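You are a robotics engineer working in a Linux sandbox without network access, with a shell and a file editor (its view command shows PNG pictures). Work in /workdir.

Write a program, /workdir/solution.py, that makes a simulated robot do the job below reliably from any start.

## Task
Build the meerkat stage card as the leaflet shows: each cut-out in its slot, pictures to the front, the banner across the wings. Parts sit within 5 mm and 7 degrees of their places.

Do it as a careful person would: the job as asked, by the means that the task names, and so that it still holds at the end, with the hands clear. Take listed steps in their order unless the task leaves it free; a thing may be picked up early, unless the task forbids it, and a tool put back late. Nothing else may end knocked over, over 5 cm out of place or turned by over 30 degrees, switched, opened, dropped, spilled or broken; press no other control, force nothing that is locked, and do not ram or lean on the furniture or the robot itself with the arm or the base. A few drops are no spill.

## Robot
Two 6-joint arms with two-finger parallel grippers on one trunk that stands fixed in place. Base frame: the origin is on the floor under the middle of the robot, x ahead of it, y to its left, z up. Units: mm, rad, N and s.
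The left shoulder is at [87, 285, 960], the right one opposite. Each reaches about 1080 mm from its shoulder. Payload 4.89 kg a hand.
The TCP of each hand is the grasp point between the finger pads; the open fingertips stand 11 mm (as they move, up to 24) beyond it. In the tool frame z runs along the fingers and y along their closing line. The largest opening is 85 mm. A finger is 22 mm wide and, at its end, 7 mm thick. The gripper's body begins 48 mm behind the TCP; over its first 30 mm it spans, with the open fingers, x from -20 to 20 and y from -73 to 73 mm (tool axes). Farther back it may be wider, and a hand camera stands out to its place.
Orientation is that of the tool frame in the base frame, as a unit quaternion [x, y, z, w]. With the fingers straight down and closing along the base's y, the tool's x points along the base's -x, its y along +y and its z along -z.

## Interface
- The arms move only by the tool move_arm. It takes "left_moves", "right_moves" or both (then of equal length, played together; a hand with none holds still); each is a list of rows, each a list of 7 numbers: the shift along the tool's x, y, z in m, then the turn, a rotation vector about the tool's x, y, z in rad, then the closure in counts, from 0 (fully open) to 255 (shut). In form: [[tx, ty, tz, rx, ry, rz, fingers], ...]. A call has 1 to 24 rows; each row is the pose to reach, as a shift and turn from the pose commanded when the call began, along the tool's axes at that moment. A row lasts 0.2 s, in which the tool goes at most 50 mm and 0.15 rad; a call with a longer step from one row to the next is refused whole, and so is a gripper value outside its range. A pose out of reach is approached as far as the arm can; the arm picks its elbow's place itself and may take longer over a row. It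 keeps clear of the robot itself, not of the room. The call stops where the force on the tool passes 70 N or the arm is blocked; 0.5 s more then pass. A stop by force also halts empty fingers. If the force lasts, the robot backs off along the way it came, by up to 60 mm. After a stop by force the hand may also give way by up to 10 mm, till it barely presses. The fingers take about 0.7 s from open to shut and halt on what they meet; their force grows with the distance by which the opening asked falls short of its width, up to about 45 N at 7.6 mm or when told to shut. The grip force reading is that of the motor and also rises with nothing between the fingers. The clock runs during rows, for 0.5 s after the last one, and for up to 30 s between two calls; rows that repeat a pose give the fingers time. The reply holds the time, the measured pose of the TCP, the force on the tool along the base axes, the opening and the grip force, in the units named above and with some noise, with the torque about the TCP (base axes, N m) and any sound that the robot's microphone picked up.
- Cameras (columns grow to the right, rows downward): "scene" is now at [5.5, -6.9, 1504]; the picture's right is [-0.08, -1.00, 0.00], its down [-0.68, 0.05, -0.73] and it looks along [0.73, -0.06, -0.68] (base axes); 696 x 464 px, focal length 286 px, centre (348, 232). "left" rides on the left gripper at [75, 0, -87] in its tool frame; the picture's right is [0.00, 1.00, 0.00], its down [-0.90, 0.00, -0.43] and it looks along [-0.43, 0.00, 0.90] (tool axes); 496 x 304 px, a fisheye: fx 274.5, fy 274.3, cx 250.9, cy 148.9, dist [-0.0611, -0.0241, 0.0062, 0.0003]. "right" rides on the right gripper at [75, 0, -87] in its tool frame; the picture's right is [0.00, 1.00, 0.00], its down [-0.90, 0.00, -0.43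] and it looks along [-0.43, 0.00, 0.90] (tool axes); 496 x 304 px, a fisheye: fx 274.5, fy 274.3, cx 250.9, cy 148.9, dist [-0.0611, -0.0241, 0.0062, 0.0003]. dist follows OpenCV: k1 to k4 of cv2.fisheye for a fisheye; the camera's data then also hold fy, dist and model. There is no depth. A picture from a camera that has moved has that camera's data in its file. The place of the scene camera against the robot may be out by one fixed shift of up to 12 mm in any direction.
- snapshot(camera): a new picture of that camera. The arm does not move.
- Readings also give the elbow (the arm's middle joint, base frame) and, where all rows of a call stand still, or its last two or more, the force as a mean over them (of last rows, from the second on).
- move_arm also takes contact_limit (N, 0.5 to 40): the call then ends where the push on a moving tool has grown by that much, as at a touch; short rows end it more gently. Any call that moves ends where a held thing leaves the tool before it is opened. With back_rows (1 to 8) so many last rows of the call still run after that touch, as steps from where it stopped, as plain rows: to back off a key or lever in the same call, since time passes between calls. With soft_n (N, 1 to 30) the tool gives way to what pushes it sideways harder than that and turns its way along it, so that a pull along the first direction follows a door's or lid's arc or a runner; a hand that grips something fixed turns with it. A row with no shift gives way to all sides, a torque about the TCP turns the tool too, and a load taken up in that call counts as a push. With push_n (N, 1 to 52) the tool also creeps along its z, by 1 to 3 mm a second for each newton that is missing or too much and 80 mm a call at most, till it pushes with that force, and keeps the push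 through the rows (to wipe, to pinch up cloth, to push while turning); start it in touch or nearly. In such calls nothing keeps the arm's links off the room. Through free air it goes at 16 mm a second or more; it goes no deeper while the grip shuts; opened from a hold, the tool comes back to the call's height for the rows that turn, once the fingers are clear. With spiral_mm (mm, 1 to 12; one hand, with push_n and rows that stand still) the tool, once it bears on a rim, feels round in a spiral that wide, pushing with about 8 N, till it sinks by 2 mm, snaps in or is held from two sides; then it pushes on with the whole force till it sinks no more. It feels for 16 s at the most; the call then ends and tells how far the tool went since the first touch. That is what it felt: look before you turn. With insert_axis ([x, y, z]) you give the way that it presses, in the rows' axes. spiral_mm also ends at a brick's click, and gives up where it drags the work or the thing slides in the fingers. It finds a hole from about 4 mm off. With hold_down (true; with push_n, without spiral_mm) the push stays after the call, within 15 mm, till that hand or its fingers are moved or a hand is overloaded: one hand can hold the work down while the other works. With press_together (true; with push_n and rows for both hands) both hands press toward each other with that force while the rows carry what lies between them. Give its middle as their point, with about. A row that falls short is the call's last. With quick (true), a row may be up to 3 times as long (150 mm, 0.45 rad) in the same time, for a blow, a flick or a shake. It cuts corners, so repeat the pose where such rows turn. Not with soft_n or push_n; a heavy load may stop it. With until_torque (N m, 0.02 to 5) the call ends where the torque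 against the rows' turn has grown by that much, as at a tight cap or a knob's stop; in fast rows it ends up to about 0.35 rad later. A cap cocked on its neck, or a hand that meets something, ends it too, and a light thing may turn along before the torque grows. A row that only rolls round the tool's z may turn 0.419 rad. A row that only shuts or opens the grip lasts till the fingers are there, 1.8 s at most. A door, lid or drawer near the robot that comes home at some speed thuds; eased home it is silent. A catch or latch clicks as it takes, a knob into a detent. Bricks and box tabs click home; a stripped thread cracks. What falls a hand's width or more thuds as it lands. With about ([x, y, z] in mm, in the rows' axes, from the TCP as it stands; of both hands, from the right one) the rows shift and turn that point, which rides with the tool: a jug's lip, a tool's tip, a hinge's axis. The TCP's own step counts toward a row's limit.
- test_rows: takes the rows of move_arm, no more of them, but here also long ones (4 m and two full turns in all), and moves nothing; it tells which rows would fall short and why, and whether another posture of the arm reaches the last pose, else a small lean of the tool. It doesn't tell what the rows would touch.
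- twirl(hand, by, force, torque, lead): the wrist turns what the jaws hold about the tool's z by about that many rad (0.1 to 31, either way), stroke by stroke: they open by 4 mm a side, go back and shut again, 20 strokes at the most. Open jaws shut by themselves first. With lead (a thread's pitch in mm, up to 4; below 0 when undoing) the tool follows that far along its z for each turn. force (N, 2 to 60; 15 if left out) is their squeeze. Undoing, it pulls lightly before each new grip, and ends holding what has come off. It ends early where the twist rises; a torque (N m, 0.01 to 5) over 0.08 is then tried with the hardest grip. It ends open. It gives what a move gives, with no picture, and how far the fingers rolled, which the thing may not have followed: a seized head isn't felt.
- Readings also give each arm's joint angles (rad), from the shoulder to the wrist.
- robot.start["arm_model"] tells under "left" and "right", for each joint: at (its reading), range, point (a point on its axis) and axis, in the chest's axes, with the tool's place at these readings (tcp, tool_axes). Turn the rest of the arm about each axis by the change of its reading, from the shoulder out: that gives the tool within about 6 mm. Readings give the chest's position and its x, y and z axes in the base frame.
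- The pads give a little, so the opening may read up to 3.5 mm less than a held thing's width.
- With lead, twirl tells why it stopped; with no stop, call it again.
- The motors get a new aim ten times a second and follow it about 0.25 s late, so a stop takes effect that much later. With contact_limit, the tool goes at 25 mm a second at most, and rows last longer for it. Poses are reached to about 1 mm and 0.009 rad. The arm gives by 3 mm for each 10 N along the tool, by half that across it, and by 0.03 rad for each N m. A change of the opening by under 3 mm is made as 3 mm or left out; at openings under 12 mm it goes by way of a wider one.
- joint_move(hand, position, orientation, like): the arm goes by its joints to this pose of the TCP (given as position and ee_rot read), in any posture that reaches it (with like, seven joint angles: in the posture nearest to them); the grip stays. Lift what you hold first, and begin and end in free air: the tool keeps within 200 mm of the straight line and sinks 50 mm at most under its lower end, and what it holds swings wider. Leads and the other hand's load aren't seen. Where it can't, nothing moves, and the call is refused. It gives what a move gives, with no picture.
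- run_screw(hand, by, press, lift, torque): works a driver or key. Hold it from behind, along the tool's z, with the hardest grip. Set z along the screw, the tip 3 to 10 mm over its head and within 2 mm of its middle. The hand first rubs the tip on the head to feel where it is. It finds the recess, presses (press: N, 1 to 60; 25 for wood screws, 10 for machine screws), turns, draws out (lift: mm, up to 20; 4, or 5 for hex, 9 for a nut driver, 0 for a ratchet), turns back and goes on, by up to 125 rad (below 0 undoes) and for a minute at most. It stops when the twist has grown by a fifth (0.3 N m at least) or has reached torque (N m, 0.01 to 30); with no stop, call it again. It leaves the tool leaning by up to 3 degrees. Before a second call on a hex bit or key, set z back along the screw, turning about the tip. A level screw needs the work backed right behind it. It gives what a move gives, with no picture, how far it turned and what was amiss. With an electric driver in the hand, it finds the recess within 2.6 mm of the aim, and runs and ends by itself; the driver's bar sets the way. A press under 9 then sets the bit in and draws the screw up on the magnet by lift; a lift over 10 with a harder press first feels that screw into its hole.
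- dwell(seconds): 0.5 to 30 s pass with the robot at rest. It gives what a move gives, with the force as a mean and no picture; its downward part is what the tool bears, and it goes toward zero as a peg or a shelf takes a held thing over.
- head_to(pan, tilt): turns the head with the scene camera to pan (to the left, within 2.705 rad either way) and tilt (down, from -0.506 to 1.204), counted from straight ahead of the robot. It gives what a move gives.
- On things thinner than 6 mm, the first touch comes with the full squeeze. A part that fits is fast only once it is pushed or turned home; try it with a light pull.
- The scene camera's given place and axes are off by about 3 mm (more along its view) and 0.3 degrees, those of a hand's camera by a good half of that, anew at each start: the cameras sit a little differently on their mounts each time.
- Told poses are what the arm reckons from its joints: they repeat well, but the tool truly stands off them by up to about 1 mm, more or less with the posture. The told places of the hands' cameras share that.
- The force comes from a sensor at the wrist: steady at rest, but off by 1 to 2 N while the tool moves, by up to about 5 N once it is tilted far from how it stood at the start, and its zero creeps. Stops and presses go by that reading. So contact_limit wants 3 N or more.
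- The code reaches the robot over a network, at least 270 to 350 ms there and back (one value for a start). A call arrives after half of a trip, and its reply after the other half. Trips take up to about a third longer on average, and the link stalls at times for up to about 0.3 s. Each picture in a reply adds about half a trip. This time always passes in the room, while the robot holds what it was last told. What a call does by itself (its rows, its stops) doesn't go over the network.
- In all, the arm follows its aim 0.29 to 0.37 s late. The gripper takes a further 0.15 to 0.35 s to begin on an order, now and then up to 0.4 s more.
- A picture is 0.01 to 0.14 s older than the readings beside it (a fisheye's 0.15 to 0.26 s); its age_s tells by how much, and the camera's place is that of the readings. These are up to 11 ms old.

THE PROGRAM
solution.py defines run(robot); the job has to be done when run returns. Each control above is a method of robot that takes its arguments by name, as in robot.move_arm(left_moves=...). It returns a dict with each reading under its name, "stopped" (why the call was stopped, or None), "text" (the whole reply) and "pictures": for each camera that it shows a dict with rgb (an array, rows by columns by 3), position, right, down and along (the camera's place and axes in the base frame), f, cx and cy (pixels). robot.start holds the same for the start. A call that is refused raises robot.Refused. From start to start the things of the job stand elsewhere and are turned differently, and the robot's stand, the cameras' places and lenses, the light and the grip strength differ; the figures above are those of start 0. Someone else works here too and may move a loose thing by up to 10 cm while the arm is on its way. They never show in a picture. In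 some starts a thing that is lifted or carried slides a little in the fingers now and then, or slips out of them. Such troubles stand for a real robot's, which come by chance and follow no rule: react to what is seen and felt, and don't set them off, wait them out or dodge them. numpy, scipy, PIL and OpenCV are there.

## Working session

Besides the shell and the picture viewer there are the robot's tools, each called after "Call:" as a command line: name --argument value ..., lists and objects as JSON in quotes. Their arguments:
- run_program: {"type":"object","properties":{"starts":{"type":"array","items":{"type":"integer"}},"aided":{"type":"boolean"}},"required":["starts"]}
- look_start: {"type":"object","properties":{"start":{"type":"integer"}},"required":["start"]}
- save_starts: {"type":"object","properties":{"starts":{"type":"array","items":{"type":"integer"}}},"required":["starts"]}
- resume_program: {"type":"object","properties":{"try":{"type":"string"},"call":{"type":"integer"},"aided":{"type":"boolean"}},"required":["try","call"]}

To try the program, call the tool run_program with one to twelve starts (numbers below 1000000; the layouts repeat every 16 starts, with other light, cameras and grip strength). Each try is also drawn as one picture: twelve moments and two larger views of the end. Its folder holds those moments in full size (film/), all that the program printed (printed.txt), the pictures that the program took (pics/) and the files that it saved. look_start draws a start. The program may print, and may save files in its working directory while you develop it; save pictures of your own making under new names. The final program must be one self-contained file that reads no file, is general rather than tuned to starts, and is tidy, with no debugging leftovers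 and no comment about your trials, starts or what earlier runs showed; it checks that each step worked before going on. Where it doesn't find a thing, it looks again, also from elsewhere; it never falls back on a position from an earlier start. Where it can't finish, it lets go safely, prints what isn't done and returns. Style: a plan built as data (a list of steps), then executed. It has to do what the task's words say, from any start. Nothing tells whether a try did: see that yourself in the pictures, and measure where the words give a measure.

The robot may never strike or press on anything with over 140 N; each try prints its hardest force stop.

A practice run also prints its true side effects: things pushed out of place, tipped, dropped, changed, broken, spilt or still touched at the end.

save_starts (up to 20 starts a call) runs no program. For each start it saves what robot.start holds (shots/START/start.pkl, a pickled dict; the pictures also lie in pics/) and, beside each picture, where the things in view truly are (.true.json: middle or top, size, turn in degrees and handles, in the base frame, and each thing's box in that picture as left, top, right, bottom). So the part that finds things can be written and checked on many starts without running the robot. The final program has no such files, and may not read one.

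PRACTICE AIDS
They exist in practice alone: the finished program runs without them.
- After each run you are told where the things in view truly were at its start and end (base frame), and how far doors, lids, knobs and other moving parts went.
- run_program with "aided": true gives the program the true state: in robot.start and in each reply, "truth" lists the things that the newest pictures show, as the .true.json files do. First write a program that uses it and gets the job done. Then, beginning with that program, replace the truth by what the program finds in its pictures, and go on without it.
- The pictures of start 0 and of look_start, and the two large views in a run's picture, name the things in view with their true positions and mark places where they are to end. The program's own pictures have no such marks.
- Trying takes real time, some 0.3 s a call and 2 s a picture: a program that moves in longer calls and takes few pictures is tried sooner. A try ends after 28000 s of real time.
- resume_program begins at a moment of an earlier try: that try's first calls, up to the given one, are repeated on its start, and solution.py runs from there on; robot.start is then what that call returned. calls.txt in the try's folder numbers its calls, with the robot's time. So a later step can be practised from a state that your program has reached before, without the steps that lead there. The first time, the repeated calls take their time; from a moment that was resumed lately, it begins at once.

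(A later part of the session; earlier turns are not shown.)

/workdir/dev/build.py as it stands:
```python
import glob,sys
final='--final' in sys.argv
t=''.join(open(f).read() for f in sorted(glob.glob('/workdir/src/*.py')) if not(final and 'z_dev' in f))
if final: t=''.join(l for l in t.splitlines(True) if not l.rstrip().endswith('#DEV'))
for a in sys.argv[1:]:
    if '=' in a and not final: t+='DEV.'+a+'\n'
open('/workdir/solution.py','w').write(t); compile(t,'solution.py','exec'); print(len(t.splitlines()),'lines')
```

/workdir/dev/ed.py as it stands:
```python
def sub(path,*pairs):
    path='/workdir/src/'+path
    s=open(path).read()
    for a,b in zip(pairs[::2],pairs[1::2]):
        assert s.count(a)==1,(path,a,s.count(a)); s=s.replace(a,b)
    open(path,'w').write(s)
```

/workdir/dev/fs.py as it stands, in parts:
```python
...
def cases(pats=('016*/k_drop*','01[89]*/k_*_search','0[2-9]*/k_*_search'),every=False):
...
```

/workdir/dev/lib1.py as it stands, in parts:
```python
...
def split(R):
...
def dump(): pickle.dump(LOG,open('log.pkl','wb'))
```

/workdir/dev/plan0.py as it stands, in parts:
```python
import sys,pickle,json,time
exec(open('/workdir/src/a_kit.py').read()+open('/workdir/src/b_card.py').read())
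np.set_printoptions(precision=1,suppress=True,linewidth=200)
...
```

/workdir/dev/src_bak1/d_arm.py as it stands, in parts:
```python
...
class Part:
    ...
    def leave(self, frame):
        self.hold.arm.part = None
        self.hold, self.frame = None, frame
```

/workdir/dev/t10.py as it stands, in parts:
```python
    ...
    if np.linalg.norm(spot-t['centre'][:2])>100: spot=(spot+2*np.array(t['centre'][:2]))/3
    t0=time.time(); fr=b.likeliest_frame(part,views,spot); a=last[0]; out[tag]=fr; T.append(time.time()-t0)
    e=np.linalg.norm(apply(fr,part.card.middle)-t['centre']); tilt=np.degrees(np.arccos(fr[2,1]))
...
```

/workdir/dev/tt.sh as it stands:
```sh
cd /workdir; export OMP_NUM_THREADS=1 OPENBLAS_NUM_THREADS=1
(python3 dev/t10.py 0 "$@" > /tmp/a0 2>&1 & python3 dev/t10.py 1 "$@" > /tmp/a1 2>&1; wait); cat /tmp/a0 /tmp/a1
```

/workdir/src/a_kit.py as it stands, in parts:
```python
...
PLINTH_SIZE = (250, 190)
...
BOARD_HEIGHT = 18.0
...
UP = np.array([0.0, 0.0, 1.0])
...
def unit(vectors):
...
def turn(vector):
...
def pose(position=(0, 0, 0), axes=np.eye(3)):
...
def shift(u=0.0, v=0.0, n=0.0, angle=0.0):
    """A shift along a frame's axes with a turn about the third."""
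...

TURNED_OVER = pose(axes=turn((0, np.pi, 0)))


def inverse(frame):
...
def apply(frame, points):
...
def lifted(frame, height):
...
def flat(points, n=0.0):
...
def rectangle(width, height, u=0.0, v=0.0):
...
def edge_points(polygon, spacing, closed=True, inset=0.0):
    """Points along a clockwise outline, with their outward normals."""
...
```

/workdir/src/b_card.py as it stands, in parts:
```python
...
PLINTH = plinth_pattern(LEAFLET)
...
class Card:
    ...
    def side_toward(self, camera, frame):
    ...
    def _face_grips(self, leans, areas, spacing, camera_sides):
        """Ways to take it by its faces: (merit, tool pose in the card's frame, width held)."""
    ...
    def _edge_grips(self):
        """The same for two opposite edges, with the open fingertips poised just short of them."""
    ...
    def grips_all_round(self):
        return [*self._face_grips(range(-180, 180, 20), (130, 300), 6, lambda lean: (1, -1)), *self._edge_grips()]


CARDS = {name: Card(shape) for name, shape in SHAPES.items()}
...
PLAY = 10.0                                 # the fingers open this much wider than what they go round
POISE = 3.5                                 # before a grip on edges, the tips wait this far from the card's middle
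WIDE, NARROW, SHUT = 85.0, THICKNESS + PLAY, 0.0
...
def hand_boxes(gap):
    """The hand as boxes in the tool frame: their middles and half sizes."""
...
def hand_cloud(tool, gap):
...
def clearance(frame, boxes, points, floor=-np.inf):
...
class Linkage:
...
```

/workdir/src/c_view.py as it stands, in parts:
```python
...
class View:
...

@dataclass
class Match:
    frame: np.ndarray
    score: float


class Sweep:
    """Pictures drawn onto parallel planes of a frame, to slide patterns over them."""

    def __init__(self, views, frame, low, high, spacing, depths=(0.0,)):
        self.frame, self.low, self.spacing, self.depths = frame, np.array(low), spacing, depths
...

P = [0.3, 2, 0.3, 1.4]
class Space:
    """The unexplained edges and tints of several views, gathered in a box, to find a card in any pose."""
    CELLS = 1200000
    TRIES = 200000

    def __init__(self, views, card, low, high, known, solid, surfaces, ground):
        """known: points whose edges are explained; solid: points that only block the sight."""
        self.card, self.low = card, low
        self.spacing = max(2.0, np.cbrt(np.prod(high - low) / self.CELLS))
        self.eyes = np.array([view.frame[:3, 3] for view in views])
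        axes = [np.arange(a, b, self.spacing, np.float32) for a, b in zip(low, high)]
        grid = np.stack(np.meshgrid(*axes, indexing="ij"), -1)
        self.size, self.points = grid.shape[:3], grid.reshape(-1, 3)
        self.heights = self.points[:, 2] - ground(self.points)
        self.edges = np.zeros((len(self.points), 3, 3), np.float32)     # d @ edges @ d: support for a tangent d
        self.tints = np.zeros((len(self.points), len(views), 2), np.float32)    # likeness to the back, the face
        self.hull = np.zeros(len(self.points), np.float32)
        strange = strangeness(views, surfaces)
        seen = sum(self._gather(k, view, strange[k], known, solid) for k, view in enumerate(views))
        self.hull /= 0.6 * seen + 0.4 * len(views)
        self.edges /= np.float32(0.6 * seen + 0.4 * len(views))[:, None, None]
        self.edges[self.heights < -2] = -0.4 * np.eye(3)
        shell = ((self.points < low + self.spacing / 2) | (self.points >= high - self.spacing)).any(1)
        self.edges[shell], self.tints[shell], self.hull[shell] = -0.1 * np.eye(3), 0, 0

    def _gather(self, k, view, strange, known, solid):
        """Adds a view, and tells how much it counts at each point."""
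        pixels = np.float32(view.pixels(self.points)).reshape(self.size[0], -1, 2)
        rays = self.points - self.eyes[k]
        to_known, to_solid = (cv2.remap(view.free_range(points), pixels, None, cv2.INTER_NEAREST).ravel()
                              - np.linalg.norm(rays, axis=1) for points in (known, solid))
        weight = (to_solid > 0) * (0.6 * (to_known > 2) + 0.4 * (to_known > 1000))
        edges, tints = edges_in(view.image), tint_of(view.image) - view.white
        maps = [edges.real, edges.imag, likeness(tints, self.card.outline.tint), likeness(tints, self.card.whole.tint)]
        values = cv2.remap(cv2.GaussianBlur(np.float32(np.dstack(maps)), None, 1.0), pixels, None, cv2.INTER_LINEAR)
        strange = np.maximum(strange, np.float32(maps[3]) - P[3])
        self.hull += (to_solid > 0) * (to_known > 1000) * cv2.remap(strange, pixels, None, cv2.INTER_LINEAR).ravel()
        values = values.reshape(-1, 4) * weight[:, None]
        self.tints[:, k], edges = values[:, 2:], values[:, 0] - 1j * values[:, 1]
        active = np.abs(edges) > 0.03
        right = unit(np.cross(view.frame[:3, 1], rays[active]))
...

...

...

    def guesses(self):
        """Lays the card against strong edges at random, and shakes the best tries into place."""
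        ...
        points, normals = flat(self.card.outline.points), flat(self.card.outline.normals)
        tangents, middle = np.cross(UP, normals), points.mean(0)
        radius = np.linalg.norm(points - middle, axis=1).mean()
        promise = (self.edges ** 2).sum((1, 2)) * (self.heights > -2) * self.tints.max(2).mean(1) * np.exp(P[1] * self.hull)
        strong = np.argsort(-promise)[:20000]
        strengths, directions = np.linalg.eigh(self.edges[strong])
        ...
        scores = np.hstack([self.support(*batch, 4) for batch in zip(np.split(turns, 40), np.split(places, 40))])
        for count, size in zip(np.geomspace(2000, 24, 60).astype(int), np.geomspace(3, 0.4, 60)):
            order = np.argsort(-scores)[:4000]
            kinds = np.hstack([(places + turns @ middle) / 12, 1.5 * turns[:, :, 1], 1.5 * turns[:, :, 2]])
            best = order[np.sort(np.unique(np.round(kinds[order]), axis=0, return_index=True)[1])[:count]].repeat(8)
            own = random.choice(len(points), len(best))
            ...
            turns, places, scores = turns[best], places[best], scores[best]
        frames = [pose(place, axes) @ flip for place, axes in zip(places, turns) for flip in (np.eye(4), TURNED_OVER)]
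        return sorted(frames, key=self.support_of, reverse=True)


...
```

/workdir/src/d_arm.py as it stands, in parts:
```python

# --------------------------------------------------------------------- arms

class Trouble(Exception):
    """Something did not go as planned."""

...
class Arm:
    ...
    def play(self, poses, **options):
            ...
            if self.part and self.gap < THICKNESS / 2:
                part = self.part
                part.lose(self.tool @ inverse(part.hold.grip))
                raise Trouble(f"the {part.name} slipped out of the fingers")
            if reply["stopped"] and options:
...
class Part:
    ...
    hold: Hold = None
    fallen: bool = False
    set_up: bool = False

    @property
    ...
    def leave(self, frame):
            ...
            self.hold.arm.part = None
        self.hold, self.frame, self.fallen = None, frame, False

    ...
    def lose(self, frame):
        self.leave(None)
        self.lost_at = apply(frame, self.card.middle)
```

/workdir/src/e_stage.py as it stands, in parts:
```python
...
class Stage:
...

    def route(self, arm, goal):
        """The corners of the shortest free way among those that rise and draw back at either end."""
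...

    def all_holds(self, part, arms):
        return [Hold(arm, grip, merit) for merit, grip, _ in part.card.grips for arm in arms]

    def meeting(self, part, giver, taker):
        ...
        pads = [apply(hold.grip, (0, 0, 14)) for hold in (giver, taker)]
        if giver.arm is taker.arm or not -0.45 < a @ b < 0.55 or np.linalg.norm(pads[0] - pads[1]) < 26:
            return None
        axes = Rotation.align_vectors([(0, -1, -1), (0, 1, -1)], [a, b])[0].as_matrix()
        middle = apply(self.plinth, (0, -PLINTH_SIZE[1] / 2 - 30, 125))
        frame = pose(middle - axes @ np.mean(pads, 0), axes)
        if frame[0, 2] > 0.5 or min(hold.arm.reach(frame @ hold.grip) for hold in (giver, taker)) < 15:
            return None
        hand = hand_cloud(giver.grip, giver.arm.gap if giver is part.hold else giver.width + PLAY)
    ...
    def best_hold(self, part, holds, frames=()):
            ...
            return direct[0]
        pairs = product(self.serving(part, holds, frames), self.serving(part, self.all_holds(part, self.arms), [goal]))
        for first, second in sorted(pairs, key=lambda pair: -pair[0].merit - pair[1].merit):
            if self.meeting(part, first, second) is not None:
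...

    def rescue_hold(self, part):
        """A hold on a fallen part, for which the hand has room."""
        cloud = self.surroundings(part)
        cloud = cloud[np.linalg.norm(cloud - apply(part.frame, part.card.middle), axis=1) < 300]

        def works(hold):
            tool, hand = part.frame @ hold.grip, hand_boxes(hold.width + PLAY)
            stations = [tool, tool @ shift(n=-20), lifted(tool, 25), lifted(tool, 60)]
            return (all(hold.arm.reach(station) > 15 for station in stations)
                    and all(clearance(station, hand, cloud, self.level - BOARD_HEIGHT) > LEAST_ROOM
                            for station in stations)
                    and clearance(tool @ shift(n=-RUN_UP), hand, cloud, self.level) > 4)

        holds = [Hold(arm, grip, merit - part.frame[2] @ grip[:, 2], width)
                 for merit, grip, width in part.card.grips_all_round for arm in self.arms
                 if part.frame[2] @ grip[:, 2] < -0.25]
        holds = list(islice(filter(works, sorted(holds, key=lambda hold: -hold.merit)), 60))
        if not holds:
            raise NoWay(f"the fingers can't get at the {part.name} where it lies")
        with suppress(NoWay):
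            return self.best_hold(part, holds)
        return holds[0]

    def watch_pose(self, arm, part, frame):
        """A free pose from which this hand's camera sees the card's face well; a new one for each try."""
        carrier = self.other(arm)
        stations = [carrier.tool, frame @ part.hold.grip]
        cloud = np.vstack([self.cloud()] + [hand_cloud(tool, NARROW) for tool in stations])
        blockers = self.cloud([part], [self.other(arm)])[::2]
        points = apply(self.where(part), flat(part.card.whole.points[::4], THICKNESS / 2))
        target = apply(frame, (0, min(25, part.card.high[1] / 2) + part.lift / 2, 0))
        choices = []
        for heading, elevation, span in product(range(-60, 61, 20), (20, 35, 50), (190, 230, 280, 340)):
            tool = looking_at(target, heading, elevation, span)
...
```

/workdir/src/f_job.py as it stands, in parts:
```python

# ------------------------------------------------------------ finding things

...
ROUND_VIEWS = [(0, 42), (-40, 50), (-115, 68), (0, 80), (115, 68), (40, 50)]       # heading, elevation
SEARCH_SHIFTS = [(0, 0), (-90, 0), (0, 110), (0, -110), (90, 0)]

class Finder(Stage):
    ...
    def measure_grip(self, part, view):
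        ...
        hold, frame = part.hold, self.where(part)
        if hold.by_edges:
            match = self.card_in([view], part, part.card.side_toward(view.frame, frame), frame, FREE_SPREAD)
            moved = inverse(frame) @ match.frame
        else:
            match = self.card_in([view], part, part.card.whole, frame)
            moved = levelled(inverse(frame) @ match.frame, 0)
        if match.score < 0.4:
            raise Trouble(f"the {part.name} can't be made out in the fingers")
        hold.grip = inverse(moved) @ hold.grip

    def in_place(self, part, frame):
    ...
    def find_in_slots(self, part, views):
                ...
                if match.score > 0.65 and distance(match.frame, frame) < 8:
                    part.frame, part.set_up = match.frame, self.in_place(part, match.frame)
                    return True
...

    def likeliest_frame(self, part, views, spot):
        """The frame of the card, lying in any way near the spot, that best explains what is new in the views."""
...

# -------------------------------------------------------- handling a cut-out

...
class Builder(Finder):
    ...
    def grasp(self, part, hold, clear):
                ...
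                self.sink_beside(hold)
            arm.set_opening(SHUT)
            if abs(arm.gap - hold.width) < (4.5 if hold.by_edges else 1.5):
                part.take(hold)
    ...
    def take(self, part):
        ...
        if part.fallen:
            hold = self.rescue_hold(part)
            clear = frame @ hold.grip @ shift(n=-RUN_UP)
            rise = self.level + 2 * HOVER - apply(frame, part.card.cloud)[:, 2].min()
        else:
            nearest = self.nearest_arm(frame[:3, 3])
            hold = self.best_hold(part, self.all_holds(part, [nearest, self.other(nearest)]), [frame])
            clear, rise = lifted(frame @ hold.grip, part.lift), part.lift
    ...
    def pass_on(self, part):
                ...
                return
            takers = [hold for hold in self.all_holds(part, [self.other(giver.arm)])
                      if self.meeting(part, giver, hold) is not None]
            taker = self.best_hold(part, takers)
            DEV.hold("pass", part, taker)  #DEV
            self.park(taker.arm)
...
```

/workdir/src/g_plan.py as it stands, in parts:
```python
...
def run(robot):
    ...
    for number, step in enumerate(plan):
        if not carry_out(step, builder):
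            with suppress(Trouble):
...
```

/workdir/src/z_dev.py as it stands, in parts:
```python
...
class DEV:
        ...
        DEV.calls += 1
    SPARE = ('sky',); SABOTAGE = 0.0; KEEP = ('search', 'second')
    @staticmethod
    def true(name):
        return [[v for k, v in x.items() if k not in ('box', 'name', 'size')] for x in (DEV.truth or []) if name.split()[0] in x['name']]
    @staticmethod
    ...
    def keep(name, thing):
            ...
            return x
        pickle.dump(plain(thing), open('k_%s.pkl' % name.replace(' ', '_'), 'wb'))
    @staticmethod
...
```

```bash
cd /workdir && python3 - <<'E'
import re
s=open('src/c_view.py').read()
a=s.index('P = [0.3'); b=s.index('    def guesses(self):')
s=s[:a]+'''class Space:
    """The unexplained edges and colours of several views, gathered in a box, to find a card in any pose."""
    CELLS = 1200000
    TRIES = 200000

    def __init__(self, views, card, low, high, scenery):
        self.card, self.low = card, low
        self.spacing = max(2.0, np.cbrt(np.prod(high - low) / self.CELLS))
        self.eyes = np.array([view.frame[:3, 3] for view in views])
        axes = [np.arange(a, b, self.spacing, np.float32) for a, b in zip(low, high)]
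        grid = np.stack(np.meshgrid(*axes, indexing="ij"), -1)
        self.size, self.points = grid.shape[:3], grid.reshape(-1, 3)
        self.heights = self.points[:, 2] - scenery.ground(self.points)
        self.edges = np.zeros((len(self.points), 3, 3), np.float32)     # d @ edges @ d: support for a tangent d
        self.tints = np.zeros((len(self.points), len(views), 2), np.float32)    # likeness to the back, the face
        self.filled = np.zeros(len(self.points), np.float32)                    # how far the views agree on that
        strange = strangeness(views, scenery.surfaces)
        seen = sum(self._gather(k, view, strange[k], scenery) for k, view in enumerate(views))
        count = np.float32(0.6 * seen + 0.4 * len(views))
        self.edges /= count[:, None, None]
        self.filled /= count
        self.edges[self.heights < -2] = -0.4 * np.eye(3)
        shell = ((self.points < low + self.spacing / 2) | (self.points >= high - self.spacing)).any(1)
        self.edges[shell], self.tints[shell], self.filled[shell] = -0.1 * np.eye(3), 0, 0

    def _gather(self, k, view, strange, scenery):
        """Adds a view, and tells how much it counts at each point."""
        pixels = np.float32(view.pixels(self.points)).reshape(self.size[0], -1, 2)
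        rays = self.points - self.eyes[k]
        to_known, to_solid = (cv2.remap(view.free_range(points), pixels, None, cv2.INTER_NEAREST).ravel()
                              - np.linalg.norm(rays, axis=1) for points in (scenery.known, scenery.solid))
        unexplained = (to_solid > 0) & (to_known > 1000)
        weight = 0.6 * ((to_solid > 0) & (to_known > 2)) + 0.4 * unexplained
        edges, tints = edges_in(view.image), tint_of(view.image) - view.white
        back, face = (np.float32(likeness(tints, side.tint)) for side in (self.card.outline, self.card.whole))
        maps = cv2.GaussianBlur(np.float32(np.dstack([edges.real, edges.imag, back, face])), None, 1.0)
        values = cv2.remap(maps, pixels, None, cv2.INTER_LINEAR).reshape(-1, 4) * weight[:, None]
        self.filled += unexplained * cv2.remap(np.maximum(strange, face - 1.4), pixels, None, cv2.INTER_LINEAR).ravel()
        self.tints[:, k], edges = values[:, 2:], values[:, 0] - 1j * values[:, 1]
        active = np.abs(edges) > 0.03
        right = unit(np.cross(view.frame[:3, 1], rays[active]))
        across = np.complex64((right + 1j * np.cross(unit(rays[active]), right)) * np.sqrt(edges[active, None]))
        self.edges[active] -= (across[:, :, None] * across[:, None]).real
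        return weight

    def _cells(self, points, turns, places):
        cells = np.rint((points @ turns.transpose(0, 2, 1) + (places - self.low)[:, None]) / self.spacing)
        return np.ravel_multi_index(np.moveaxis(cells.astype(int), -1, 0), self.size, mode="clip")

    def _likeness(self, cells, turns, places):
        """Of these cells to that side of the card which each view has."""
        facing = np.einsum("nvi,ni->nv", unit(self.eyes - places[:, None]), turns[:, :, 2])
        back, face = self.tints[cells].mean(1).transpose(2, 0, 1)
        return (facing * np.where(facing > 0, face, -back)).mean(1)

    def support(self, turns, places, thinning=1):
        """How well each of these frames of the card agrees with the views, and with resting on something."""
        outline = self.card.outline
        points, normals = flat(outline.points[::thinning]), flat(outline.normals[::thinning])
        tangents = np.float32(np.cross(UP, normals) @ turns.transpose(0, 2, 1))
        rim, inner, around = (self._cells(group, turns, places)
                              for group in (points, flat(outline.inner[::thinning]), (points + 6 * normals)[::3]))
        return (np.einsum("npi,npij,npj->n", tangents, self.edges[rim], tangents) / len(points)
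                + 0.4 * self._likeness(inner, turns, places) - 0.32 * self._likeness(around, turns, places)
                + 0.3 * self.filled[inner].mean(1) - 0.09 * self.filled[around].mean(1)
                - 0.008 * (self.heights[rim].min(1) - 3).clip(0, 10))

    def support_of(self, frame):
        return self.support(frame[None, :3, :3], frame[None, :3, 3])[0]

    def right_way_round(self, frame):
        """The frame of a symmetric card, turned over if the tints of its sides say so."""
        frames = np.array([frame, frame @ TURNED_OVER])
        turns, places = frames[:, :3, :3], frames[:, :3, 3]
        return frames[self._likeness(self._cells(flat(self.card.outline.inner), turns, places), turns, places).argmax()]

'''+s[b:]
s=s.replace(" * self.tints.max(2).mean(1) * np.exp(P[1] * self.hull)\n        strong = np.argsort(-promise)"," * self.tints.max(2).mean(1)\n        strong = np.argsort(-promise * np.exp(2 * self.filled))")
s=s.replace('''class Space:''','''@dataclass
class Scenery:
    """What is known to be in the pictures."""
    known: np.ndarray       # points whose edges and colours are explained
    solid: np.ndarray       # points that only block the sight
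    surfaces: list          # outlines of plain surfaces, the lowest first
    ground: object          # gives the height of what lies under points


class Space:''')
open('src/c_view.py','w').write(s)
s=open('src/f_job.py').read()
a=s.index('    def likeliest_frame('); b=s.index('# ----------------------------------------------------'+'---- handling')
s=s[:a]+'''    def scenery(self, spot):
        rims = [apply(frame, flat(edge_points(rectangle(*size), 6)[0], height))
                for height in (-BOARD_HEIGHT, 0) for frame, size in self.boards()]
        slots = [apply(part.home, flat([(u, 0) for u in np.linspace(-0.5, 0.5, 25) * part.card.shape.tab]))
                 for part in self.parts]
        table = flat(edge_points(rectangle(500, 500, *spot), 10)[0], self.level - BOARD_HEIGHT)
        return Scenery(np.vstack([self.cloud(), apply(self.plinth, flat(PLINTH.points)), *rims, *slots]),
                       self.board_points(5), [table, *rims], self.ground)

    def likeliest(self, card, views, spot, radius, guesses=()):
        """The frame of the card, lying in any way near the spot, that best explains what is new in the views."""
        size = np.max(card.high - card.low)
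        low = np.append(spot - radius - size / 2, self.level - BOARD_HEIGHT - 6)
        high = np.append(spot + radius + size / 2, self.level + min(size, 125) + 25)
        space = Space(views, card, low, high, self.scenery(spot))
        matches = [self.fit_fallen(card, views, guess) for guess in [*guesses, *space.guesses()[:14]]]
        best = max((Match(match.frame, space.support_of(match.frame) + match.score / 2) for match in matches),
                   key=lambda match: match.score)
        DEV.say("!! guess", space.support_of(best.frame), 2 * (best.score - space.support_of(best.frame)), apply(best.frame, card.middle), best.frame[2, :3])  #DEV
        return Match(space.right_way_round(best.frame), best.score) if card.shape.plain else best

    def find(self, part):
        """Looks for a lost part: where it was last known, then all round, ever less choosy."""
        if part.hold or part.frame is not None:
            return
        for arm in self.arms:
            if np.linalg.norm(arm.tool[:3, 3] - part.lost_at) < 250:
                with suppress(NoWay):
                    self.travel(arm, lifted(arm.tool, 50))
        matches = []
        for way, enough in SEARCHES:
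            spot = part.lost_at[:2] + way
            views = self.look_round(spot)
            DEV.keep(f"{DEV.calls:03}_search", (views, part.name, spot, self.plinth, self.racks, [(p.name, self.where(p), p.set_up, p.home) for p in self.parts], DEV.truth))  #DEV
            if self.find_in_slots(part, views):
                return
            guess = self.likeliest(part.card, views, spot, 75)
            if guess.score > 0.4:
                spot = apply(guess.frame, part.card.middle)[:2]
                views = self.look_round(spot, 12, 230)
                matches.append(self.likeliest(part.card, views, spot, 35, [guess.frame]))
                DEV.say("!! true", DEV.true(part.name))  #DEV
                DEV.keep(f"{DEV.calls:03}_second", (views, part.name, spot, self.plinth, self.racks, [(p.name, self.where(p), p.set_up, p.home) for p in self.parts], DEV.truth))  #DEV
            if any(match.score > enough for match in matches):
                part.frame, part.fallen = max(matches, key=lambda match: match.score).frame, True
                return
        raise Trouble(f"the {part.name} is nowhere to be seen")


'''+s[b:]
s=s.replace("SEARCH_SHIFTS = [(0, 0), (-90, 0), (0, 110), (0, -110), (90, 0)]","SEARCHES = [((0, 0), 0.65), ((-90, 0), 0.6), ((0, 110), 0.6), ((0, -110), 0.55), ((90, 0), 0.5)]    # shift, score")
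open('src/f_job.py','w').write(s)
E
sed -i 's/fr=b.likeliest_frame(part,views,spot)/fr=b.likeliest(part.card,views,spot,75).frame/; s/a\[2\]/a[1]/g; s/a\[3\]/a[2]/g' dev/t10.py; grep -n "a\[" dev/t10.py | head; bash dev/tt.sh
cat > /tmp/q.py <<'E'
exec(open('/workdir/dev/fs.py').read())
F={**pickle.load(open('dev/found0.pkl','rb')),**pickle.load(open('dev/found1.pkl','rb'))}
w=int(sys.argv[1]); rng=np.random.default_rng(w)
for tag,b,part,views,spot,t in list(cases(('01[89]*/k_*_search',)))[w::2]:
    part.frame=F[tag]; n=rng.choice(list(CARDS)); m=b.likeliest(CARDS[n],views,spot,75); print(n[:6],round(m.score,2),end=' | ',flush=True)
E
export OMP_NUM_THREADS=1; (python3 /tmp/q.py 0 > /tmp/a0 2>&1 & python3 /tmp/q.py 1 > /tmp/a1 2>&1; wait); cat /tmp/a0 /tmp/a1
```

```text
11:    if e<4 and abs(tilt-t['tilt'])<9: ok.append('%.0f/%.0f%s'%(100*a[1],100*a[2],'f' if abs(fr[2,2])>.9999 else 'F' if abs(fr[2,2])>.99 else ''))
12:    else: print(tag,part.name[:8],'BAD e%.0f t%.0f(%d)'%(e,tilt,t['tilt']),'%.2f %.2f'%(a[1],a[2]))
016_24_02 high dun BAD e5 t16(0) 0.39 0.53
17 ok 26/67 77/94 63/87f 55/75 72/92f 74/90f 60/75 79/79f 61/86 63/69 66/85f 67/93 60/76 49/77 42/80f 73/93 70/91 7s
016_25_10 aloe BAD e95 t90(20) 0.47 0.45
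018_54_373 wing BAD e16 t90(93) 0.59 0.42
019_57_072 sky BAD e184 t158(29) 0.26 0.40
019_58_499 aloe BAD e5 t99(90) 0.40 0.64
14 ok 38/82f 67/89f 35/63 32/63 60/77f 36/88f 42/82f 50/75 65/85f 64/85f 71/90F 55/82 73/92 69/92 7s
aloe 0.5 | meerka 0.39 | standi 0.46 | low du 0.59 | tree 0.52 | sky 0.4 | sun 0.46 | sky 0.3 | high d 0.42 | trotti 0.49 | standi 0.37 | boulde 0.42 | banner 0.46 | sky 0.4 | high d 0.64 | aloe 0.5 | banner 0.59 | 
```

```bash
cd /workdir && python3 - <<'E'
exec(open('dev/ed.py').read())
sub('c_view.py',
'''        for count, size in zip(np.geomspace(2000, 24, 60).astype(int), np.geomspace(3, 0.4, 60)):
''','''        for age, (count, size) in enumerate(np.geomspace((2000, 3), (24, 0.4), 60)):
            if age % 15 == 14:
                flipped = (turns[:, None] @ HALF_TURNS).reshape(-1, 3, 3)
                turns, places = flipped, (places + turns @ middle).repeat(4, 0) - flipped @ middle
                scores = self.support(turns, places, 2)
''',
'''return_index=True)[1])[:count]].repeat(8)''','''return_index=True)[1])[:int(count)]].repeat(8)''',
'''        frames = [pose(place, axes) @ flip for place, axes in zip(places, turns) for flip in (np.eye(4), TURNED_OVER)]
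        return sorted(frames, key=self.support_of, reverse=True)
''','''        return sorted(map(pose, places, turns), key=self.support_of, reverse=True)
''',
'points.mean(0)\n','self.card.middle\n')
sub('a_kit.py','''TURNED_OVER = pose(axes=turn((0, np.pi, 0)))
''','''TURNED_OVER = pose(axes=turn((0, np.pi, 0)))
HALF_TURNS = turn(np.pi * np.eye(4, 3))     # about each axis, and none
''')
sub('f_job.py','''[((0, 0), 0.65), ((-90, 0), 0.6), ((0, 110), 0.6), ((0, -110), 0.55), ((90, 0), 0.5)]''','''[((0, 0), 0.7), ((-90, 0), 0.65), ((0, 110), 0.6), ((0, -110), 0.55), ((90, 0), 0.5)]''')
E
bash dev/tt.sh
```

```text
18 ok 38/57 25/68 77/94 63/86f 54/76 72/91f 74/90f 58/76 79/78f 61/86 66/66 66/85f 67/93 60/76 48/79 42/79f 73/93 70/92 7s
016_25_10 aloe BAD e95 t90(20) 0.48 0.42
019_57_072 sky BAD e186 t20(29) 0.27 0.39
16 ok 37/82f 67/88f 34/66 32/63 60/78f 36/87f 42/82f 50/77 58/67 65/85f 64/84f 70/90F 54/82 40/78f 73/91 69/91 7s
```

```bash
cd /workdir && grep -n -A12 "== take wing" runs/019_start56/dev.txt | sed -n '/rescue/,$p' | head -0; grep -n -A9 "rescue width 3" runs/019_start56/dev.txt | cut -c1-230 | head -40; tail -5 runs/019_start56/printed.txt | cut -c1-300
```

```text
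487:[438 1045s] !! rescue width 3.0 fingers [ 0.94 -0.24 -0.26] tips [  1.   106.16   0.  ]
488-[438 1045s] == take wing left lean 0 tips [  1.  106.2] cam 1.0 merit 0.22
489-      mv r 11 [ 559.5 -449.8 1051.1] err [-0.3  0.2  1.  -4.   2.  -2. ] f [-0.3 -0.3 -0.8] gap 84.7  
490-      mv l 24 [ 657.4 -248.   812.1] err [-2.4 -0.3  1.8 -3.9 -1.1 -5.4] f [ 1.  -6.6 -1.5] gap 12.9  
491-      mv l 12 [ 666.  -255.3  810.1] err [-35.9   3.2  11.3  -3.9  -1.1  -5.4] f [ 1.1 -6.3 -2.2] gap 12.9 {'contact_limit': 8} stopped in row 7 (left hand): the arm was blocked (forearm on something outside); the comm
492-      mv l 5 [ 660.  -247.4  810.6] err [ 0.2  0.3  0.3 -3.6 -0.2  3.7] f [ 0.9 -6.6 -1.8] gap 12.9  
493-[442 1060s] TROUBLE the fingers missed the wing
494-      mv l 5 [ 660.2 -247.7  860.3] err [ 0.2 -0.3 -0.3  0.   0.   0. ] f [ 0.6 -6.1 -2.2] gap 12.9  
495-      mv l 23 [ 560.9  449.4 1053.1] err [ 1.1 -0.6  3.   2.  -2.  -4. ] f [-0.2 -0.4 -0.8] gap 12.9  
496-      mv r 10 [ 676.7 -275.3  917.6] err [ 0.3  0.8  0.2  2.4  0.3 -1.6] f [-1.  -0.8 -1.7] gap 84.7  
--
512:[468 1125s] !! rescue width 3.0 fingers [ 0.94 -0.24 -0.25] tips [  1.   106.16   0.  ]
513-[468 1125s] == take wing left lean 0 tips [  1.  106.2] cam 1.0 merit 0.21
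514-      mv r 11 [ 559.2 -450.1 1050.4] err [-0.6 -0.1  0.3  4.  -2.  -2. ] f [ 0.4 -0.4 -1.6] gap 84.7  
515-      mv l 24 [ 660.2 -247.5  808. ] err [ 0.5  0.4 -2.   0.4  2.7 -1. ] f [ 0.3 -6.1 -2.2] gap 12.9  
516-      mv l 11 [ 665.5 -254.9  808.1] err [-36.3   3.7   9.6   0.4   2.7  -1. ] f [ 0.7 -6.8 -1. ] gap 12.9 {'contact_limit': 8} stopped in row 6 (left hand): the arm was blocked (forearm on something outside); the comm
517-      mv l 5 [ 659.9 -248.3  810. ] err [ 0.2 -0.4  0.   0.4  2.7 -1. ] f [ 1.3 -6.6 -1.1] gap 12.9  
518-[472 1140s] TROUBLE the fingers missed the wing
519-      mv l 5 [ 659.6 -248.3  859.8] err [-0.3  0.  -0.2  0.   0.   0. ] f [ 0.4 -5.6 -1.9] gap 12.9  
520-      mv l 23 [ 558.1  449.8 1049.1] err [-1.7 -0.2 -1.  -4.  -6.   0. ] f [-0.1 -0.6 -0.7] gap 12.9  
521-      mv r 10 [ 676.7 -275.7  917.3] err [ 0.4  0.4 -0.1 -0.8  2.2  3.9] f [-0.4 -0.1 -0.9] gap 84.7  
--
537:[498 1206s] !! rescue width 3.0 fingers [ 0.94 -0.24 -0.26] tips [  1.   106.16   0.  ]
538-[498 1206s] == take wing left lean 0 tips [  1.  106.2] cam 1.0 merit 0.22
539-      mv r 11 [ 560.2 -451.2 1049. ] err [ 0.4 -1.2 -1.1  0.   0.   2. ] f [ 0.3 -0.4 -0.7] gap 84.7  
540-      mv l 24 [ 659.8 -246.8  807.9] err [-0.   1.  -2.5  7.9  1.7  2.2] f [ 0.2 -6.4 -2.4] gap 12.9  
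541-      mv l 11 [ 666.4 -254.2  809.1] err [-35.6   4.4  10.3  -0.5   0.7   1.2] f [ 1.1 -6.5 -1.9] gap 12.9 {'contact_limit': 8} stopped in row 6 (left hand): the arm was blocked (forearm on something outside); the comm
542-      mv l 5 [ 659.2 -247.7  810.7] err [-0.6  0.1  0.3 -0.5  0.7  1.2] f [ 0.8 -6.5 -1.7] gap 12.9  
543-[502 1221s] TROUBLE the fingers missed the wing
544-      mv l 5 [ 659.6 -247.9  859.8] err [ 0.4 -0.2 -0.9  0.   0.   0. ] f [ 1.  -5.8 -1.5] gap 12.9  
545-      mv l 23 [ 560.9  450.  1050.7] err [ 1.1  0.   0.6 -4.   0.  -2. ] f [ 0.2 -1.2 -0.5] gap 12.9  
546-      mv r 10 [ 675.8 -276.1  917.9] err [-0.6  0.   0.5 -3.9  2.2 -0.8] f [ 0.3 -0.5 -0.3] gap 84.7  
--
562:[528 1287s] !! rescue width 3.0 fingers [ 0.94 -0.24 -0.25] tips [  1.   106.16   0.  ]
563-[528 1287s] == take wing left lean 0 tips [  1.  106.2] cam 1.0 merit 0.21
564-      mv r 11 [ 560.3 -451.  1050.5] err [ 0.5 -1.   0.4  4.   0.   6. ] f [-0.1  0.1 -1.2] gap 84.7  
565-      mv l 24 [ 659.8 -246.6  806.8] err [ 0.2  1.  -3.4  2.9 -1.9  1.6] f [ 0.8 -6.  -2.1] gap 12.9  
566-      mv l 11 [ 665.  -254.2  807.5] err [-36.8   4.3   8.7   2.9  -1.9   1.6] f [ 1.1 -7.2 -2.4] gap 12.9 {'contact_limit': 8} stopped in row 6 (left hand): the arm was blocked (forearm on something outside); the comm
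567-      mv l 5 [ 660.  -247.9  810.1] err [ 0.4 -0.3 -0.1  4.9 -1.9  1.1] f [ 0.8 -6.9 -2. ] gap 12.9  
568-[532 1301s] TROUBLE the fingers missed the wing
set up the wing: the fingers missed the wing
set up the wing: the fingers missed the wing
set up the wing: the fingers missed the wing
set up the wing: the fingers missed the wing
Not done: set up the wing; set up the banner; take the hands clear
```

```bash
cd /workdir && python3 - <<'E'
exec(open('dev/ed.py').read())
s=open('src/e_stage.py').read()
a=s.index('    def rescue_hold('); b=s.index('    def watch_pose(')
s=s[:a]+'''    def rescue_hold(self, part):
        """A hold on a fallen part: with the hand as upright and as free as may be, and not tried before."""
        cloud = self.surroundings(part)
        near = cloud[np.linalg.norm(cloud - apply(part.frame, part.card.middle), axis=1) < 300]

        def room_for(hold):
            tool, hand = part.frame @ hold.grip, hand_boxes(hold.width + PLAY)
            room = clearance(tool @ shift(n=-RUN_UP), hand, near, self.level) - 2
            for station in (tool, tool @ shift(n=-20), lifted(tool, 25), lifted(tool, 60)):
                if room < 1 or hold.arm.reach(station) < 15:
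                    return 0
                room = min(room, clearance(station, hand, near, self.level - BOARD_HEIGHT))
            return room * (self.arm_room(hold.arm, tool, cloud) > 0)

        holds = []
        for merit, grip, width in part.card.grips_all_round:
            tool = part.frame @ grip
            tried = sum(distance(tool, old) < 12 and np.trace(tool[:3, :3].T @ old[:3, :3]) > 2.7 for old in part.tried)
            if tool[2, 2] < -0.25:
                holds += [Hold(arm, grip, merit + 3 * min(-tool[2, 2], 0.85) - 2 * tried, width) for arm in self.arms]
        rooms = ((hold, room_for(hold)) for hold in sorted(holds, key=lambda hold: -hold.merit))
        holds = list(islice((Hold(hold.arm, hold.grip, hold.merit - 0.4 * max(0, AMPLE_ROOM - room), hold.width)
                             for hold, room in rooms if room >= 1), 80))
        if not holds:
            raise NoWay(f"the fingers can't get at the {part.name} where it lies")
        best = max(holds, key=lambda hold: hold.merit)
        for margin in (0.7, 2):
            with suppress(NoWay):
                return self.best_hold(part, sorted((hold for hold in holds if hold.merit > best.merit - margin),
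                                                   key=lambda hold: -hold.merit))
        return best

'''+s[b:]
open('src/e_stage.py','w').write(s)
sub('e_stage.py','''    def route(self, arm, goal):''','''    def arm_room(self, arm, tool, cloud):
        """Between the wrist and forearm and the things on the table."""
        spine = arm.links.spine(tool)[-30:]
        return min(spine[:, 2].min() - self.level, np.linalg.norm(spine[:, None] - cloud[::4], axis=2).min()) - 75

    def route(self, arm, goal):''')
sub('d_arm.py','''    fallen: bool = False
''','''    fallen: bool = False
    tried: list = field(default_factory=list)   # the tool poses of tries to pick it up after a fall
''',
'''                part = self.part
                part.lose(self.tool @ inverse(part.hold.grip))
''','''                part, passed = self.part, poses[:first + 1 + np.argmin([distance(self.tool, goal) for goal in batch])]
                part.lose(passed[-LATE_ROWS:][0] @ inverse(part.hold.grip))
''',
'''class Trouble(Exception):''','''LATE_ROWS = 4           # a move ends about this many rows after a card has left the fingers


class Trouble(Exception):''',
'''--------- arms


LATE''','''--------- arms

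LATE''') if 0 else None
sub('d_arm.py','''    fallen: bool = False
''','''    fallen: bool = False
    tried: list = field(default_factory=list)   # the tool poses of tries to pick it up after a fall
''',
'''                part = self.part
                part.lose(self.tool @ inverse(part.hold.grip))
''','''                part, passed = self.part, poses[:first + 1 + np.argmin([distance(self.tool, goal) for goal in batch])]
                part.lose(passed[-LATE_ROWS:][0] @ inverse(part.hold.grip))
''',
'''class Trouble(Exception):''','''LATE_ROWS = 4           # a move ends about this many rows after a card has left the fingers


class Trouble(Exception):''')
sub('f_job.py','''            arm.set_opening(SHUT)
''','''            with suppress(Trouble):     # a card that springs away stops the call
                arm.set_opening(SHUT)
''',
'''            hold = self.rescue_hold(part)
''','''            hold = self.rescue_hold(part)
            part.tried.append(frame @ hold.grip)
''')
sub('b_card.py','POISE = 3.5 ','POISE = 2.5 ')
E
cat > dev/t13.py <<'E'
exec(open('/workdir/dev/fs.py').read())
F={**pickle.load(open('dev/found0.pkl','rb')),**pickle.load(open('dev/found1.pkl','rb'))}
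w=int(sys.argv[1])
for tag,b,part,views,spot,t in list(cases())[w::2]:
    if sys.argv[2:] and not any(o in tag for o in sys.argv[2:]): continue
    fr=F[tag]; part.frame=fr; part.fallen=True; t0=time.time()
    if np.linalg.norm(apply(fr,part.card.middle)-t['centre'])>6: continue
    try:
        h=b.rescue_hold(part); tool=fr@h.grip; t1=time.time(); ar=b.arm_room(h.arm,tool,b.surroundings(part))
        part.take(h); h.arm.gap=h.width; n=0
        try:
            while not b.serving(part,[h],[b.goal(part)]) and n<5:
                h=b.best_hold(part,[x for x in b.all_holds(part,[b.other(h.arm)]) if b.meeting(part,h,x) is not None]); n+=1; m0=part.hold if n==1 else m0; part.take(h); h.arm.gap=3
        except NoWay: n='NOCHAIN'
        if n in (0,'NOCHAIN'): m0=h
        s='w%.0f t%.0f m%.1f a%.0f >%s'%(m0.width,np.degrees(np.arccos(min(1,-tool[2,2]))),m0.merit,ar,n)
    except NoWay as e: s='NOWAY'
    print(tag[4:],part.name[:5],'s%.0f'%np.degrees(np.arccos(min(1,abs(fr[2,2])))),s,'%.0fs'%(time.time()-t0),end=' | ',flush=True)
E
export OMP_NUM_THREADS=1; (python3 dev/t13.py 0 > /tmp/a0 2>&1 & python3 dev/t13.py 1 > /tmp/a1 2>&1; wait); cat /tmp/a0 /tmp/a1
```

```text
24_02 high  s84 w3 t9 m2.2 a118 >1 3s | 24_08 stand s29 w3 t62 m-1.0 a1 >0 2s | 24_14 wing s15 w38 t15 m0.0 a127 >NOCHAIN 7s | 25_07 meerk s0 w54 t0 m-2.3 a123 >1 4s | 25_13 wing s30 w38 t30 m0.0 a152 >1 4s | 29_03 low d s0 w54 t0 m-1.8 a116 >1 4s | 29_09 bould s0 w36 t0 m-1.6 a142 >1 2s | 30_01 sun s86 w3 t39 m-2.7 a54 >NOCHAIN 4s | 30_07 meerk s0 w34 t0 m-3.0 a119 >1 4s | 37_04 termi s43 w42 t43 m-1.4 a41 >1 4s | 54_406 wing s88 w3 t14 m0.7 a174 >NOCHAIN 3s | 56_288 grass s0 w42 t0 m-1.7 a128 >1 2s | 56_426 wing s15 w38 t15 m0.0 a147 >1 4s | 58_087 sun s87 w3 t21 m0.6 a82 >1 4s | 58_341 aloe s25 w31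 t12 m-2.9 a88 >1 3s | 58_409 aloe s0 w47 t0 m-3.0 a100 >NOCHAIN 4s | 61_087 sun s26 w46 t26 m-3.2 a124 >1 4s | 61_195 sun s23 w46 t23 m-3.1 a140 >1 4s | 24_05 tree s0 w50 t0 m-1.9 a130 >1 6s | 24_11 grass s0 w42 t0 m-1.8 a132 >1 2s | 25_04 termi s88 w3 t24 m1.7 a102 >0 1s | 29_00 sky s60 w3 t30 m2.5 a170 >1 2s | 29_06 trott s0 w46 t0 m-2.2 a120 >2 5s | 29_12 grass s0 w42 t0 m-1.7 a139 >1 2s | 30_04 termi s0 w42 t0 m-2.4 a95 >1 4s | 37_01 sun s86 w3 t5 m0.6 a99 >NOCHAIN 5s | 54_373 wing s87 w3 t13 m0.7 a175 >NOCHAIN 3s | 56_254 grass s0 w42 t0 m-1.7 a132 >1 2s | 56_328 grass s0 w42 t0 m-1.7 a125 >1 2s | 58_175 termi s3 w45 t3 m-1.0 a110 >1 3s | 58_375 aloe s23 w30 t11 m-3.1 a85 >1 3s | 58_499 aloe s0 w48 t0 m-3.2 a85 >NOCHAIN 4s | 61_121 sun s26 w46 t26 m-3.4 a134 >1 4s | 61_229 sun s22 w46 t22 m-3.0 a141 >1 4s | 
```

```bash
cd /workdir && cat > /tmp/q.py <<'E'
exec(open('/workdir/dev/fs.py').read())
from collections import Counter
F={**pickle.load(open('dev/found0.pkl','rb')),**pickle.load(open('dev/found1.pkl','rb'))}
def why(self, part, giver, taker):
        left, right = sorted((giver, taker), key=lambda hold: -hold.arm.outward)
        a, b = left.grip[:3, 2], right.grip[:3, 2]
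        pads = [apply(hold.grip, (0, 0, 14)) for hold in (giver, taker)]
        if not -0.45 < a @ b < 0.55: return 'angle'
        if np.linalg.norm(pads[0] - pads[1]) < 26: return 'near'
        axes = Rotation.align_vectors([(0, -1, -1), (0, 1, -1)], [a, b])[0].as_matrix()
        middle = apply(self.plinth, (0, -PLINTH_SIZE[1] / 2 - 30, 125))
        frame = pose(middle - axes @ np.mean(pads, 0), axes)
        if min(hold.arm.reach(frame @ hold.grip) for hold in (giver, taker)) < 15: return 'reach%d'%(giver.arm.reach(frame@giver.grip)<15)
        hand = hand_cloud(giver.grip, giver.arm.gap if giver is part.hold else giver.width + PLAY)
        if clearance(taker.grip, NARROW_HAND, hand) <= 4.5: return 'hands'
        return 'back' if frame[0, 2] > 0.5 else 'ok'
for tag,b,part,views,spot,t in cases():
    if tag[4:] not in ('24_14','30_01','54_406','58_409','37_01'): continue
    fr=F[tag]; part.frame=fr; part.fallen=True
    h=b.rescue_hold(part); part.take(h); h.arm.gap=h.width
    print(tag,part.name,h.arm.side,'dir',h.grip[:3,2],'x',h.grip[:3,0],'tips',apply(h.grip,(0,0,20)),Counter(why(b,part,h,x) for x in b.all_holds(part,[b.other(h.arm)])),[len(b.serving(part,b.all_holds(part,[a]),[b.goal(part)])) for a in b.arms])
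E
python3 /tmp/q.py
```

```text
016_24_14 wing right dir [ 0.  0. -1.] x [0. 1. 0.] tips [ 0.   50.32  3.74] Counter({'ok': 354, 'reach0': 276, 'reach1': 179, 'near': 152, 'hands': 103}) [89, 187]
016_30_01 sun left dir [-0.87  0.5   0.  ] x [-0.5  -0.87  0.  ] tips [ 5.71 -8.42  0.  ] Counter({'angle': 625, 'back': 352, 'near': 25, 'hands': 10}) [61, 241]
016_37_01 sun left dir [-0.98 -0.17  0.  ] x [ 0.17 -0.98  0.  ] tips [-2.83 39.96  0.  ] Counter({'angle': 539, 'back': 459, 'hands': 13, 'near': 1}) [149, 141]
018_54_406 wing right dir [ 0.98 -0.17  0.  ] x [0.17 0.98 0.  ] tips [  1.48 -13.68   0.  ] Counter({'angle': 659, 'back': 405}) [57, 226]
019_58_409 aloe left dir [ 0.  0. -1.] x [ 1. -0.  0.] tips [2.  9.5 2. ] Counter({'near': 722, 'hands': 7, 'reach0': 5}) [100, 165]
```

```bash
cd /workdir && python3 - <<'E'
exec(open('dev/ed.py').read())
sub('e_stage.py',
'''    def all_holds(self, part, arms):
        return [Hold(arm, grip, merit) for merit, grip, _ in part.card.grips for arm in arms]
''','''    def all_holds(self, grips, arms):
        return [Hold(arm, grip, merit, width) for merit, grip, width in grips for arm in arms]
''',
'''        if giver.arm is taker.arm or not -0.45 < a @ b < 0.55 or np.linalg.norm(pads[0] - pads[1]) < 26:
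            return None
''','''        crowded = np.linalg.norm(pads[0] - pads[1]) < 26 and not giver.by_edges
        if giver.arm is taker.arm or taker.by_edges or crowded or not -0.45 < a @ b < 0.55:
            return None
''',
'''        if frame[0, 2] > 0.5 or min(hold.arm.reach(frame @ hold.grip) for hold in (giver, taker)) < 15:
''','''        backward = frame[0, 2] > 0.5 and not part.fallen
        if backward or min(hold.arm.reach(frame @ hold.grip) for hold in (giver, taker)) < 15:
''',
'''        pairs = product(self.serving(part, holds, frames), self.serving(part, self.all_holds(part, self.arms), [goal]))
''','''        last = self.serving(part, self.all_holds(part.card.grips, self.arms), [goal])
        pairs = product(self.serving(part, holds, frames), last)
''',
'''    def rescue_hold(self, part):''','''    def next_hold(self, part):
        """The other hand's hold, for a hand-over."""
        for grips in (part.card.grips, part.card.grips_all_round):
            with suppress(NoWay):
                return self.best_hold(part, [hold for hold in self.all_holds(grips, [self.other(part.hold.arm)])
                                             if self.meeting(part, part.hold, hold) is not None])
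        raise NoWay(f"the other hand can't take over the {part.name}")

    def rescue_hold(self, part):''')
sub('b_card.py','''        return [*self._face_grips(range(-180, 180, 20), (130, 300), 6, lambda lean: (1, -1)), *self._edge_grips()]
''','''        grips = self._face_grips(range(-180, 180, 20), (130, 300), 6, lambda lean: (1, -1))
        return sorted([*grips, *self._edge_grips()], key=lambda entry: -entry[0])
''')
sub('f_job.py',
'''            takers = [hold for hold in self.all_holds(part, [self.other(giver.arm)])
                      if self.meeting(part, giver, hold) is not None]
            taker = self.best_hold(part, takers)
''','''            taker = self.next_hold(part)
''',
'self.all_holds(part, [nearest, self.other(nearest)])','self.all_holds(part.card.grips, [nearest, self.other(nearest)])',
'''        if hold.by_edges:
            match = self.card_in([view], part, part.card.side_toward(view.frame, frame), frame, FREE_SPREAD)
            moved = inverse(frame) @ match.frame
        else:
            match = self.card_in([view], part, part.card.whole, frame)
            moved = levelled(inverse(frame) @ match.frame, 0)
        if match.score < 0.4:
            raise Trouble(f"the {part.name} can't be made out in the fingers")
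        hold.grip = inverse(moved) @ hold.grip
''','''        match = self.card_in([view], part, part.card.side_toward(view.frame, frame), frame,
                             FREE_SPREAD if hold.by_edges else IN_PLANE_SPREAD)
        if match.score < 0.4:
            raise Trouble(f"the {part.name} can't be made out in the fingers")
        moved = inverse(frame) @ match.frame
        hold.grip = inverse(moved if hold.by_edges else levelled(moved, 0)) @ hold.grip
''',
'''part.frame, part.set_up = match.frame, self.in_place(part, match.frame)''','''part.frame, part.set_up, part.fallen = match.frame, self.in_place(part, match.frame), False''')
sub('d_arm.py','self.hold, self.frame, self.fallen = None, frame, False','self.hold, self.frame = None, frame')
sub('g_plan.py','''            if not carry_out(step, builder):''','''            if not carry_out(step, builder):''') if 0 else None
E
sed -i 's/h=b.best_hold(part,\[x for x in .* is not None\]); n+=1/h=b.next_hold(part); n+=1/' dev/t13.py
export OMP_NUM_THREADS=1; (python3 dev/t13.py 0 > /tmp/a0 2>&1 & python3 dev/t13.py 1 > /tmp/a1 2>&1; wait); cat /tmp/a0 /tmp/a1; grep -n "all_holds" dev/*.py | cut -c1-100
```

```text
24_02 high  s84 w3 t9 m2.2 a118 >1 4s | 24_08 stand s29 w3 t62 m-1.0 a1 >0 3s | 24_14 wing s15 w38 t15 m0.0 a127 >2 9s | 25_07 meerk s0 w54 t0 m-1.7 a128 >1 5s | 25_13 wing s30 w38 t30 m0.0 a152 >1 4s | 29_03 low d s0 w54 t0 m-1.8 a116 >1 6s | 29_09 bould s0 w36 t0 m-1.5 a139 >1 3s | 30_01 sun s86 w3 t39 m-2.7 a54 >1 3s | 30_07 meerk s0 w34 t0 m-3.0 a119 >1 5s | 37_04 termi s43 w42 t43 m-1.4 a41 >1 5s | 54_406 wing s88 w3 t14 m0.7 a174 >1 3s | 56_288 grass s0 w42 t0 m-1.6 a126 >1 4s | 56_426 wing s15 w38 t15 m0.0 a147 >1 5s | 58_087 sun s87 w3 t21 m0.6 a82 >1 5s | 58_341 aloe s25 w31 t12 m-2.9 a88 >1 4s |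 58_409 aloe s0 w47 t0 m-3.0 a100 >2 8s | 61_087 sun s26 w45 t26 m-2.2 a133 >1 3s | 61_195 sun s23 w46 t23 m-2.5 a143 >1 5s | 24_05 tree s0 w50 t0 m-1.9 a130 >1 7s | 24_11 grass s0 w41 t0 m-1.5 a126 >1 3s | 25_04 termi s88 w3 t24 m1.7 a102 >0 1s | 29_00 sky s60 w3 t30 m2.5 a170 >1 2s | 29_06 trott s0 w46 t0 m-2.2 a120 >2 7s | 29_12 grass s0 w41 t0 m-1.4 a145 >1 4s | 30_04 termi s0 w42 t0 m-2.4 a95 >1 5s | 37_01 sun s86 w3 t5 m0.6 a99 >1 4s | 54_373 wing s87 w3 t13 m0.7 a175 >1 3s | 56_254 grass s0 w42 t0 m-1.6 a129 >1 4s | 56_328 grass s0 w42 t0 m-1.6 a123 >1 4s | 58_175 termi s3 w45 t3 m-1.0 a110 >1 4s | 58_375 aloe s23 w30 t11 m-3.1 a85 >1 4s | 58_499 aloe s0 w48 t0 m-3.2 a85 >2 7s | 61_121 sun s26 w46 t26 m-2.1 a137 >1 3s | 61_229 sun s22 w46 t22 m-2.6 a143 >1 5s | dev/t7.py:5:    for h in b.all_holds(p,b.arms[:1]):
```

```bash
cd /workdir && python3 - <<'E'
exec(open('dev/ed.py').read())
sub('g_plan.py','''        if not carry_out(step, builder):
''','''        if DEV.SABOTAGE and step.part:  #DEV
            step.tries = 5  #DEV
            carry_out(step, builder) or DEV.say("!! GIVEN UP", step.aim)  #DEV
            continue  #DEV
        if not carry_out(step, builder):
''')
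sub('z_dev.py',"SPARE = ('sky',)","SPARE = ()",
"return [[v for k, v in x.items() if k not in ('box', 'name', 'size')]","return [[x['centre'], x['yaw'], x['tilt']]",
"if name.split()[0] in x['name']]","if {'meerkat pup': 'pup', 'low dune': 'low d'}.get(name, name.split()[0]) in x['name']]",
'''        pickle.dump(plain''','''        if not DEV.KEEP or name.split('_')[-1] in DEV.KEEP: pickle.dump(plain''')
E
python3 dev/build.py SABOTAGE=0.3; du -sh runs; df -h /workdir | tail -1
```

```text
1762 lines
2.0G	runs
/dev/vda        252G  3.4G   78G   5% /
```

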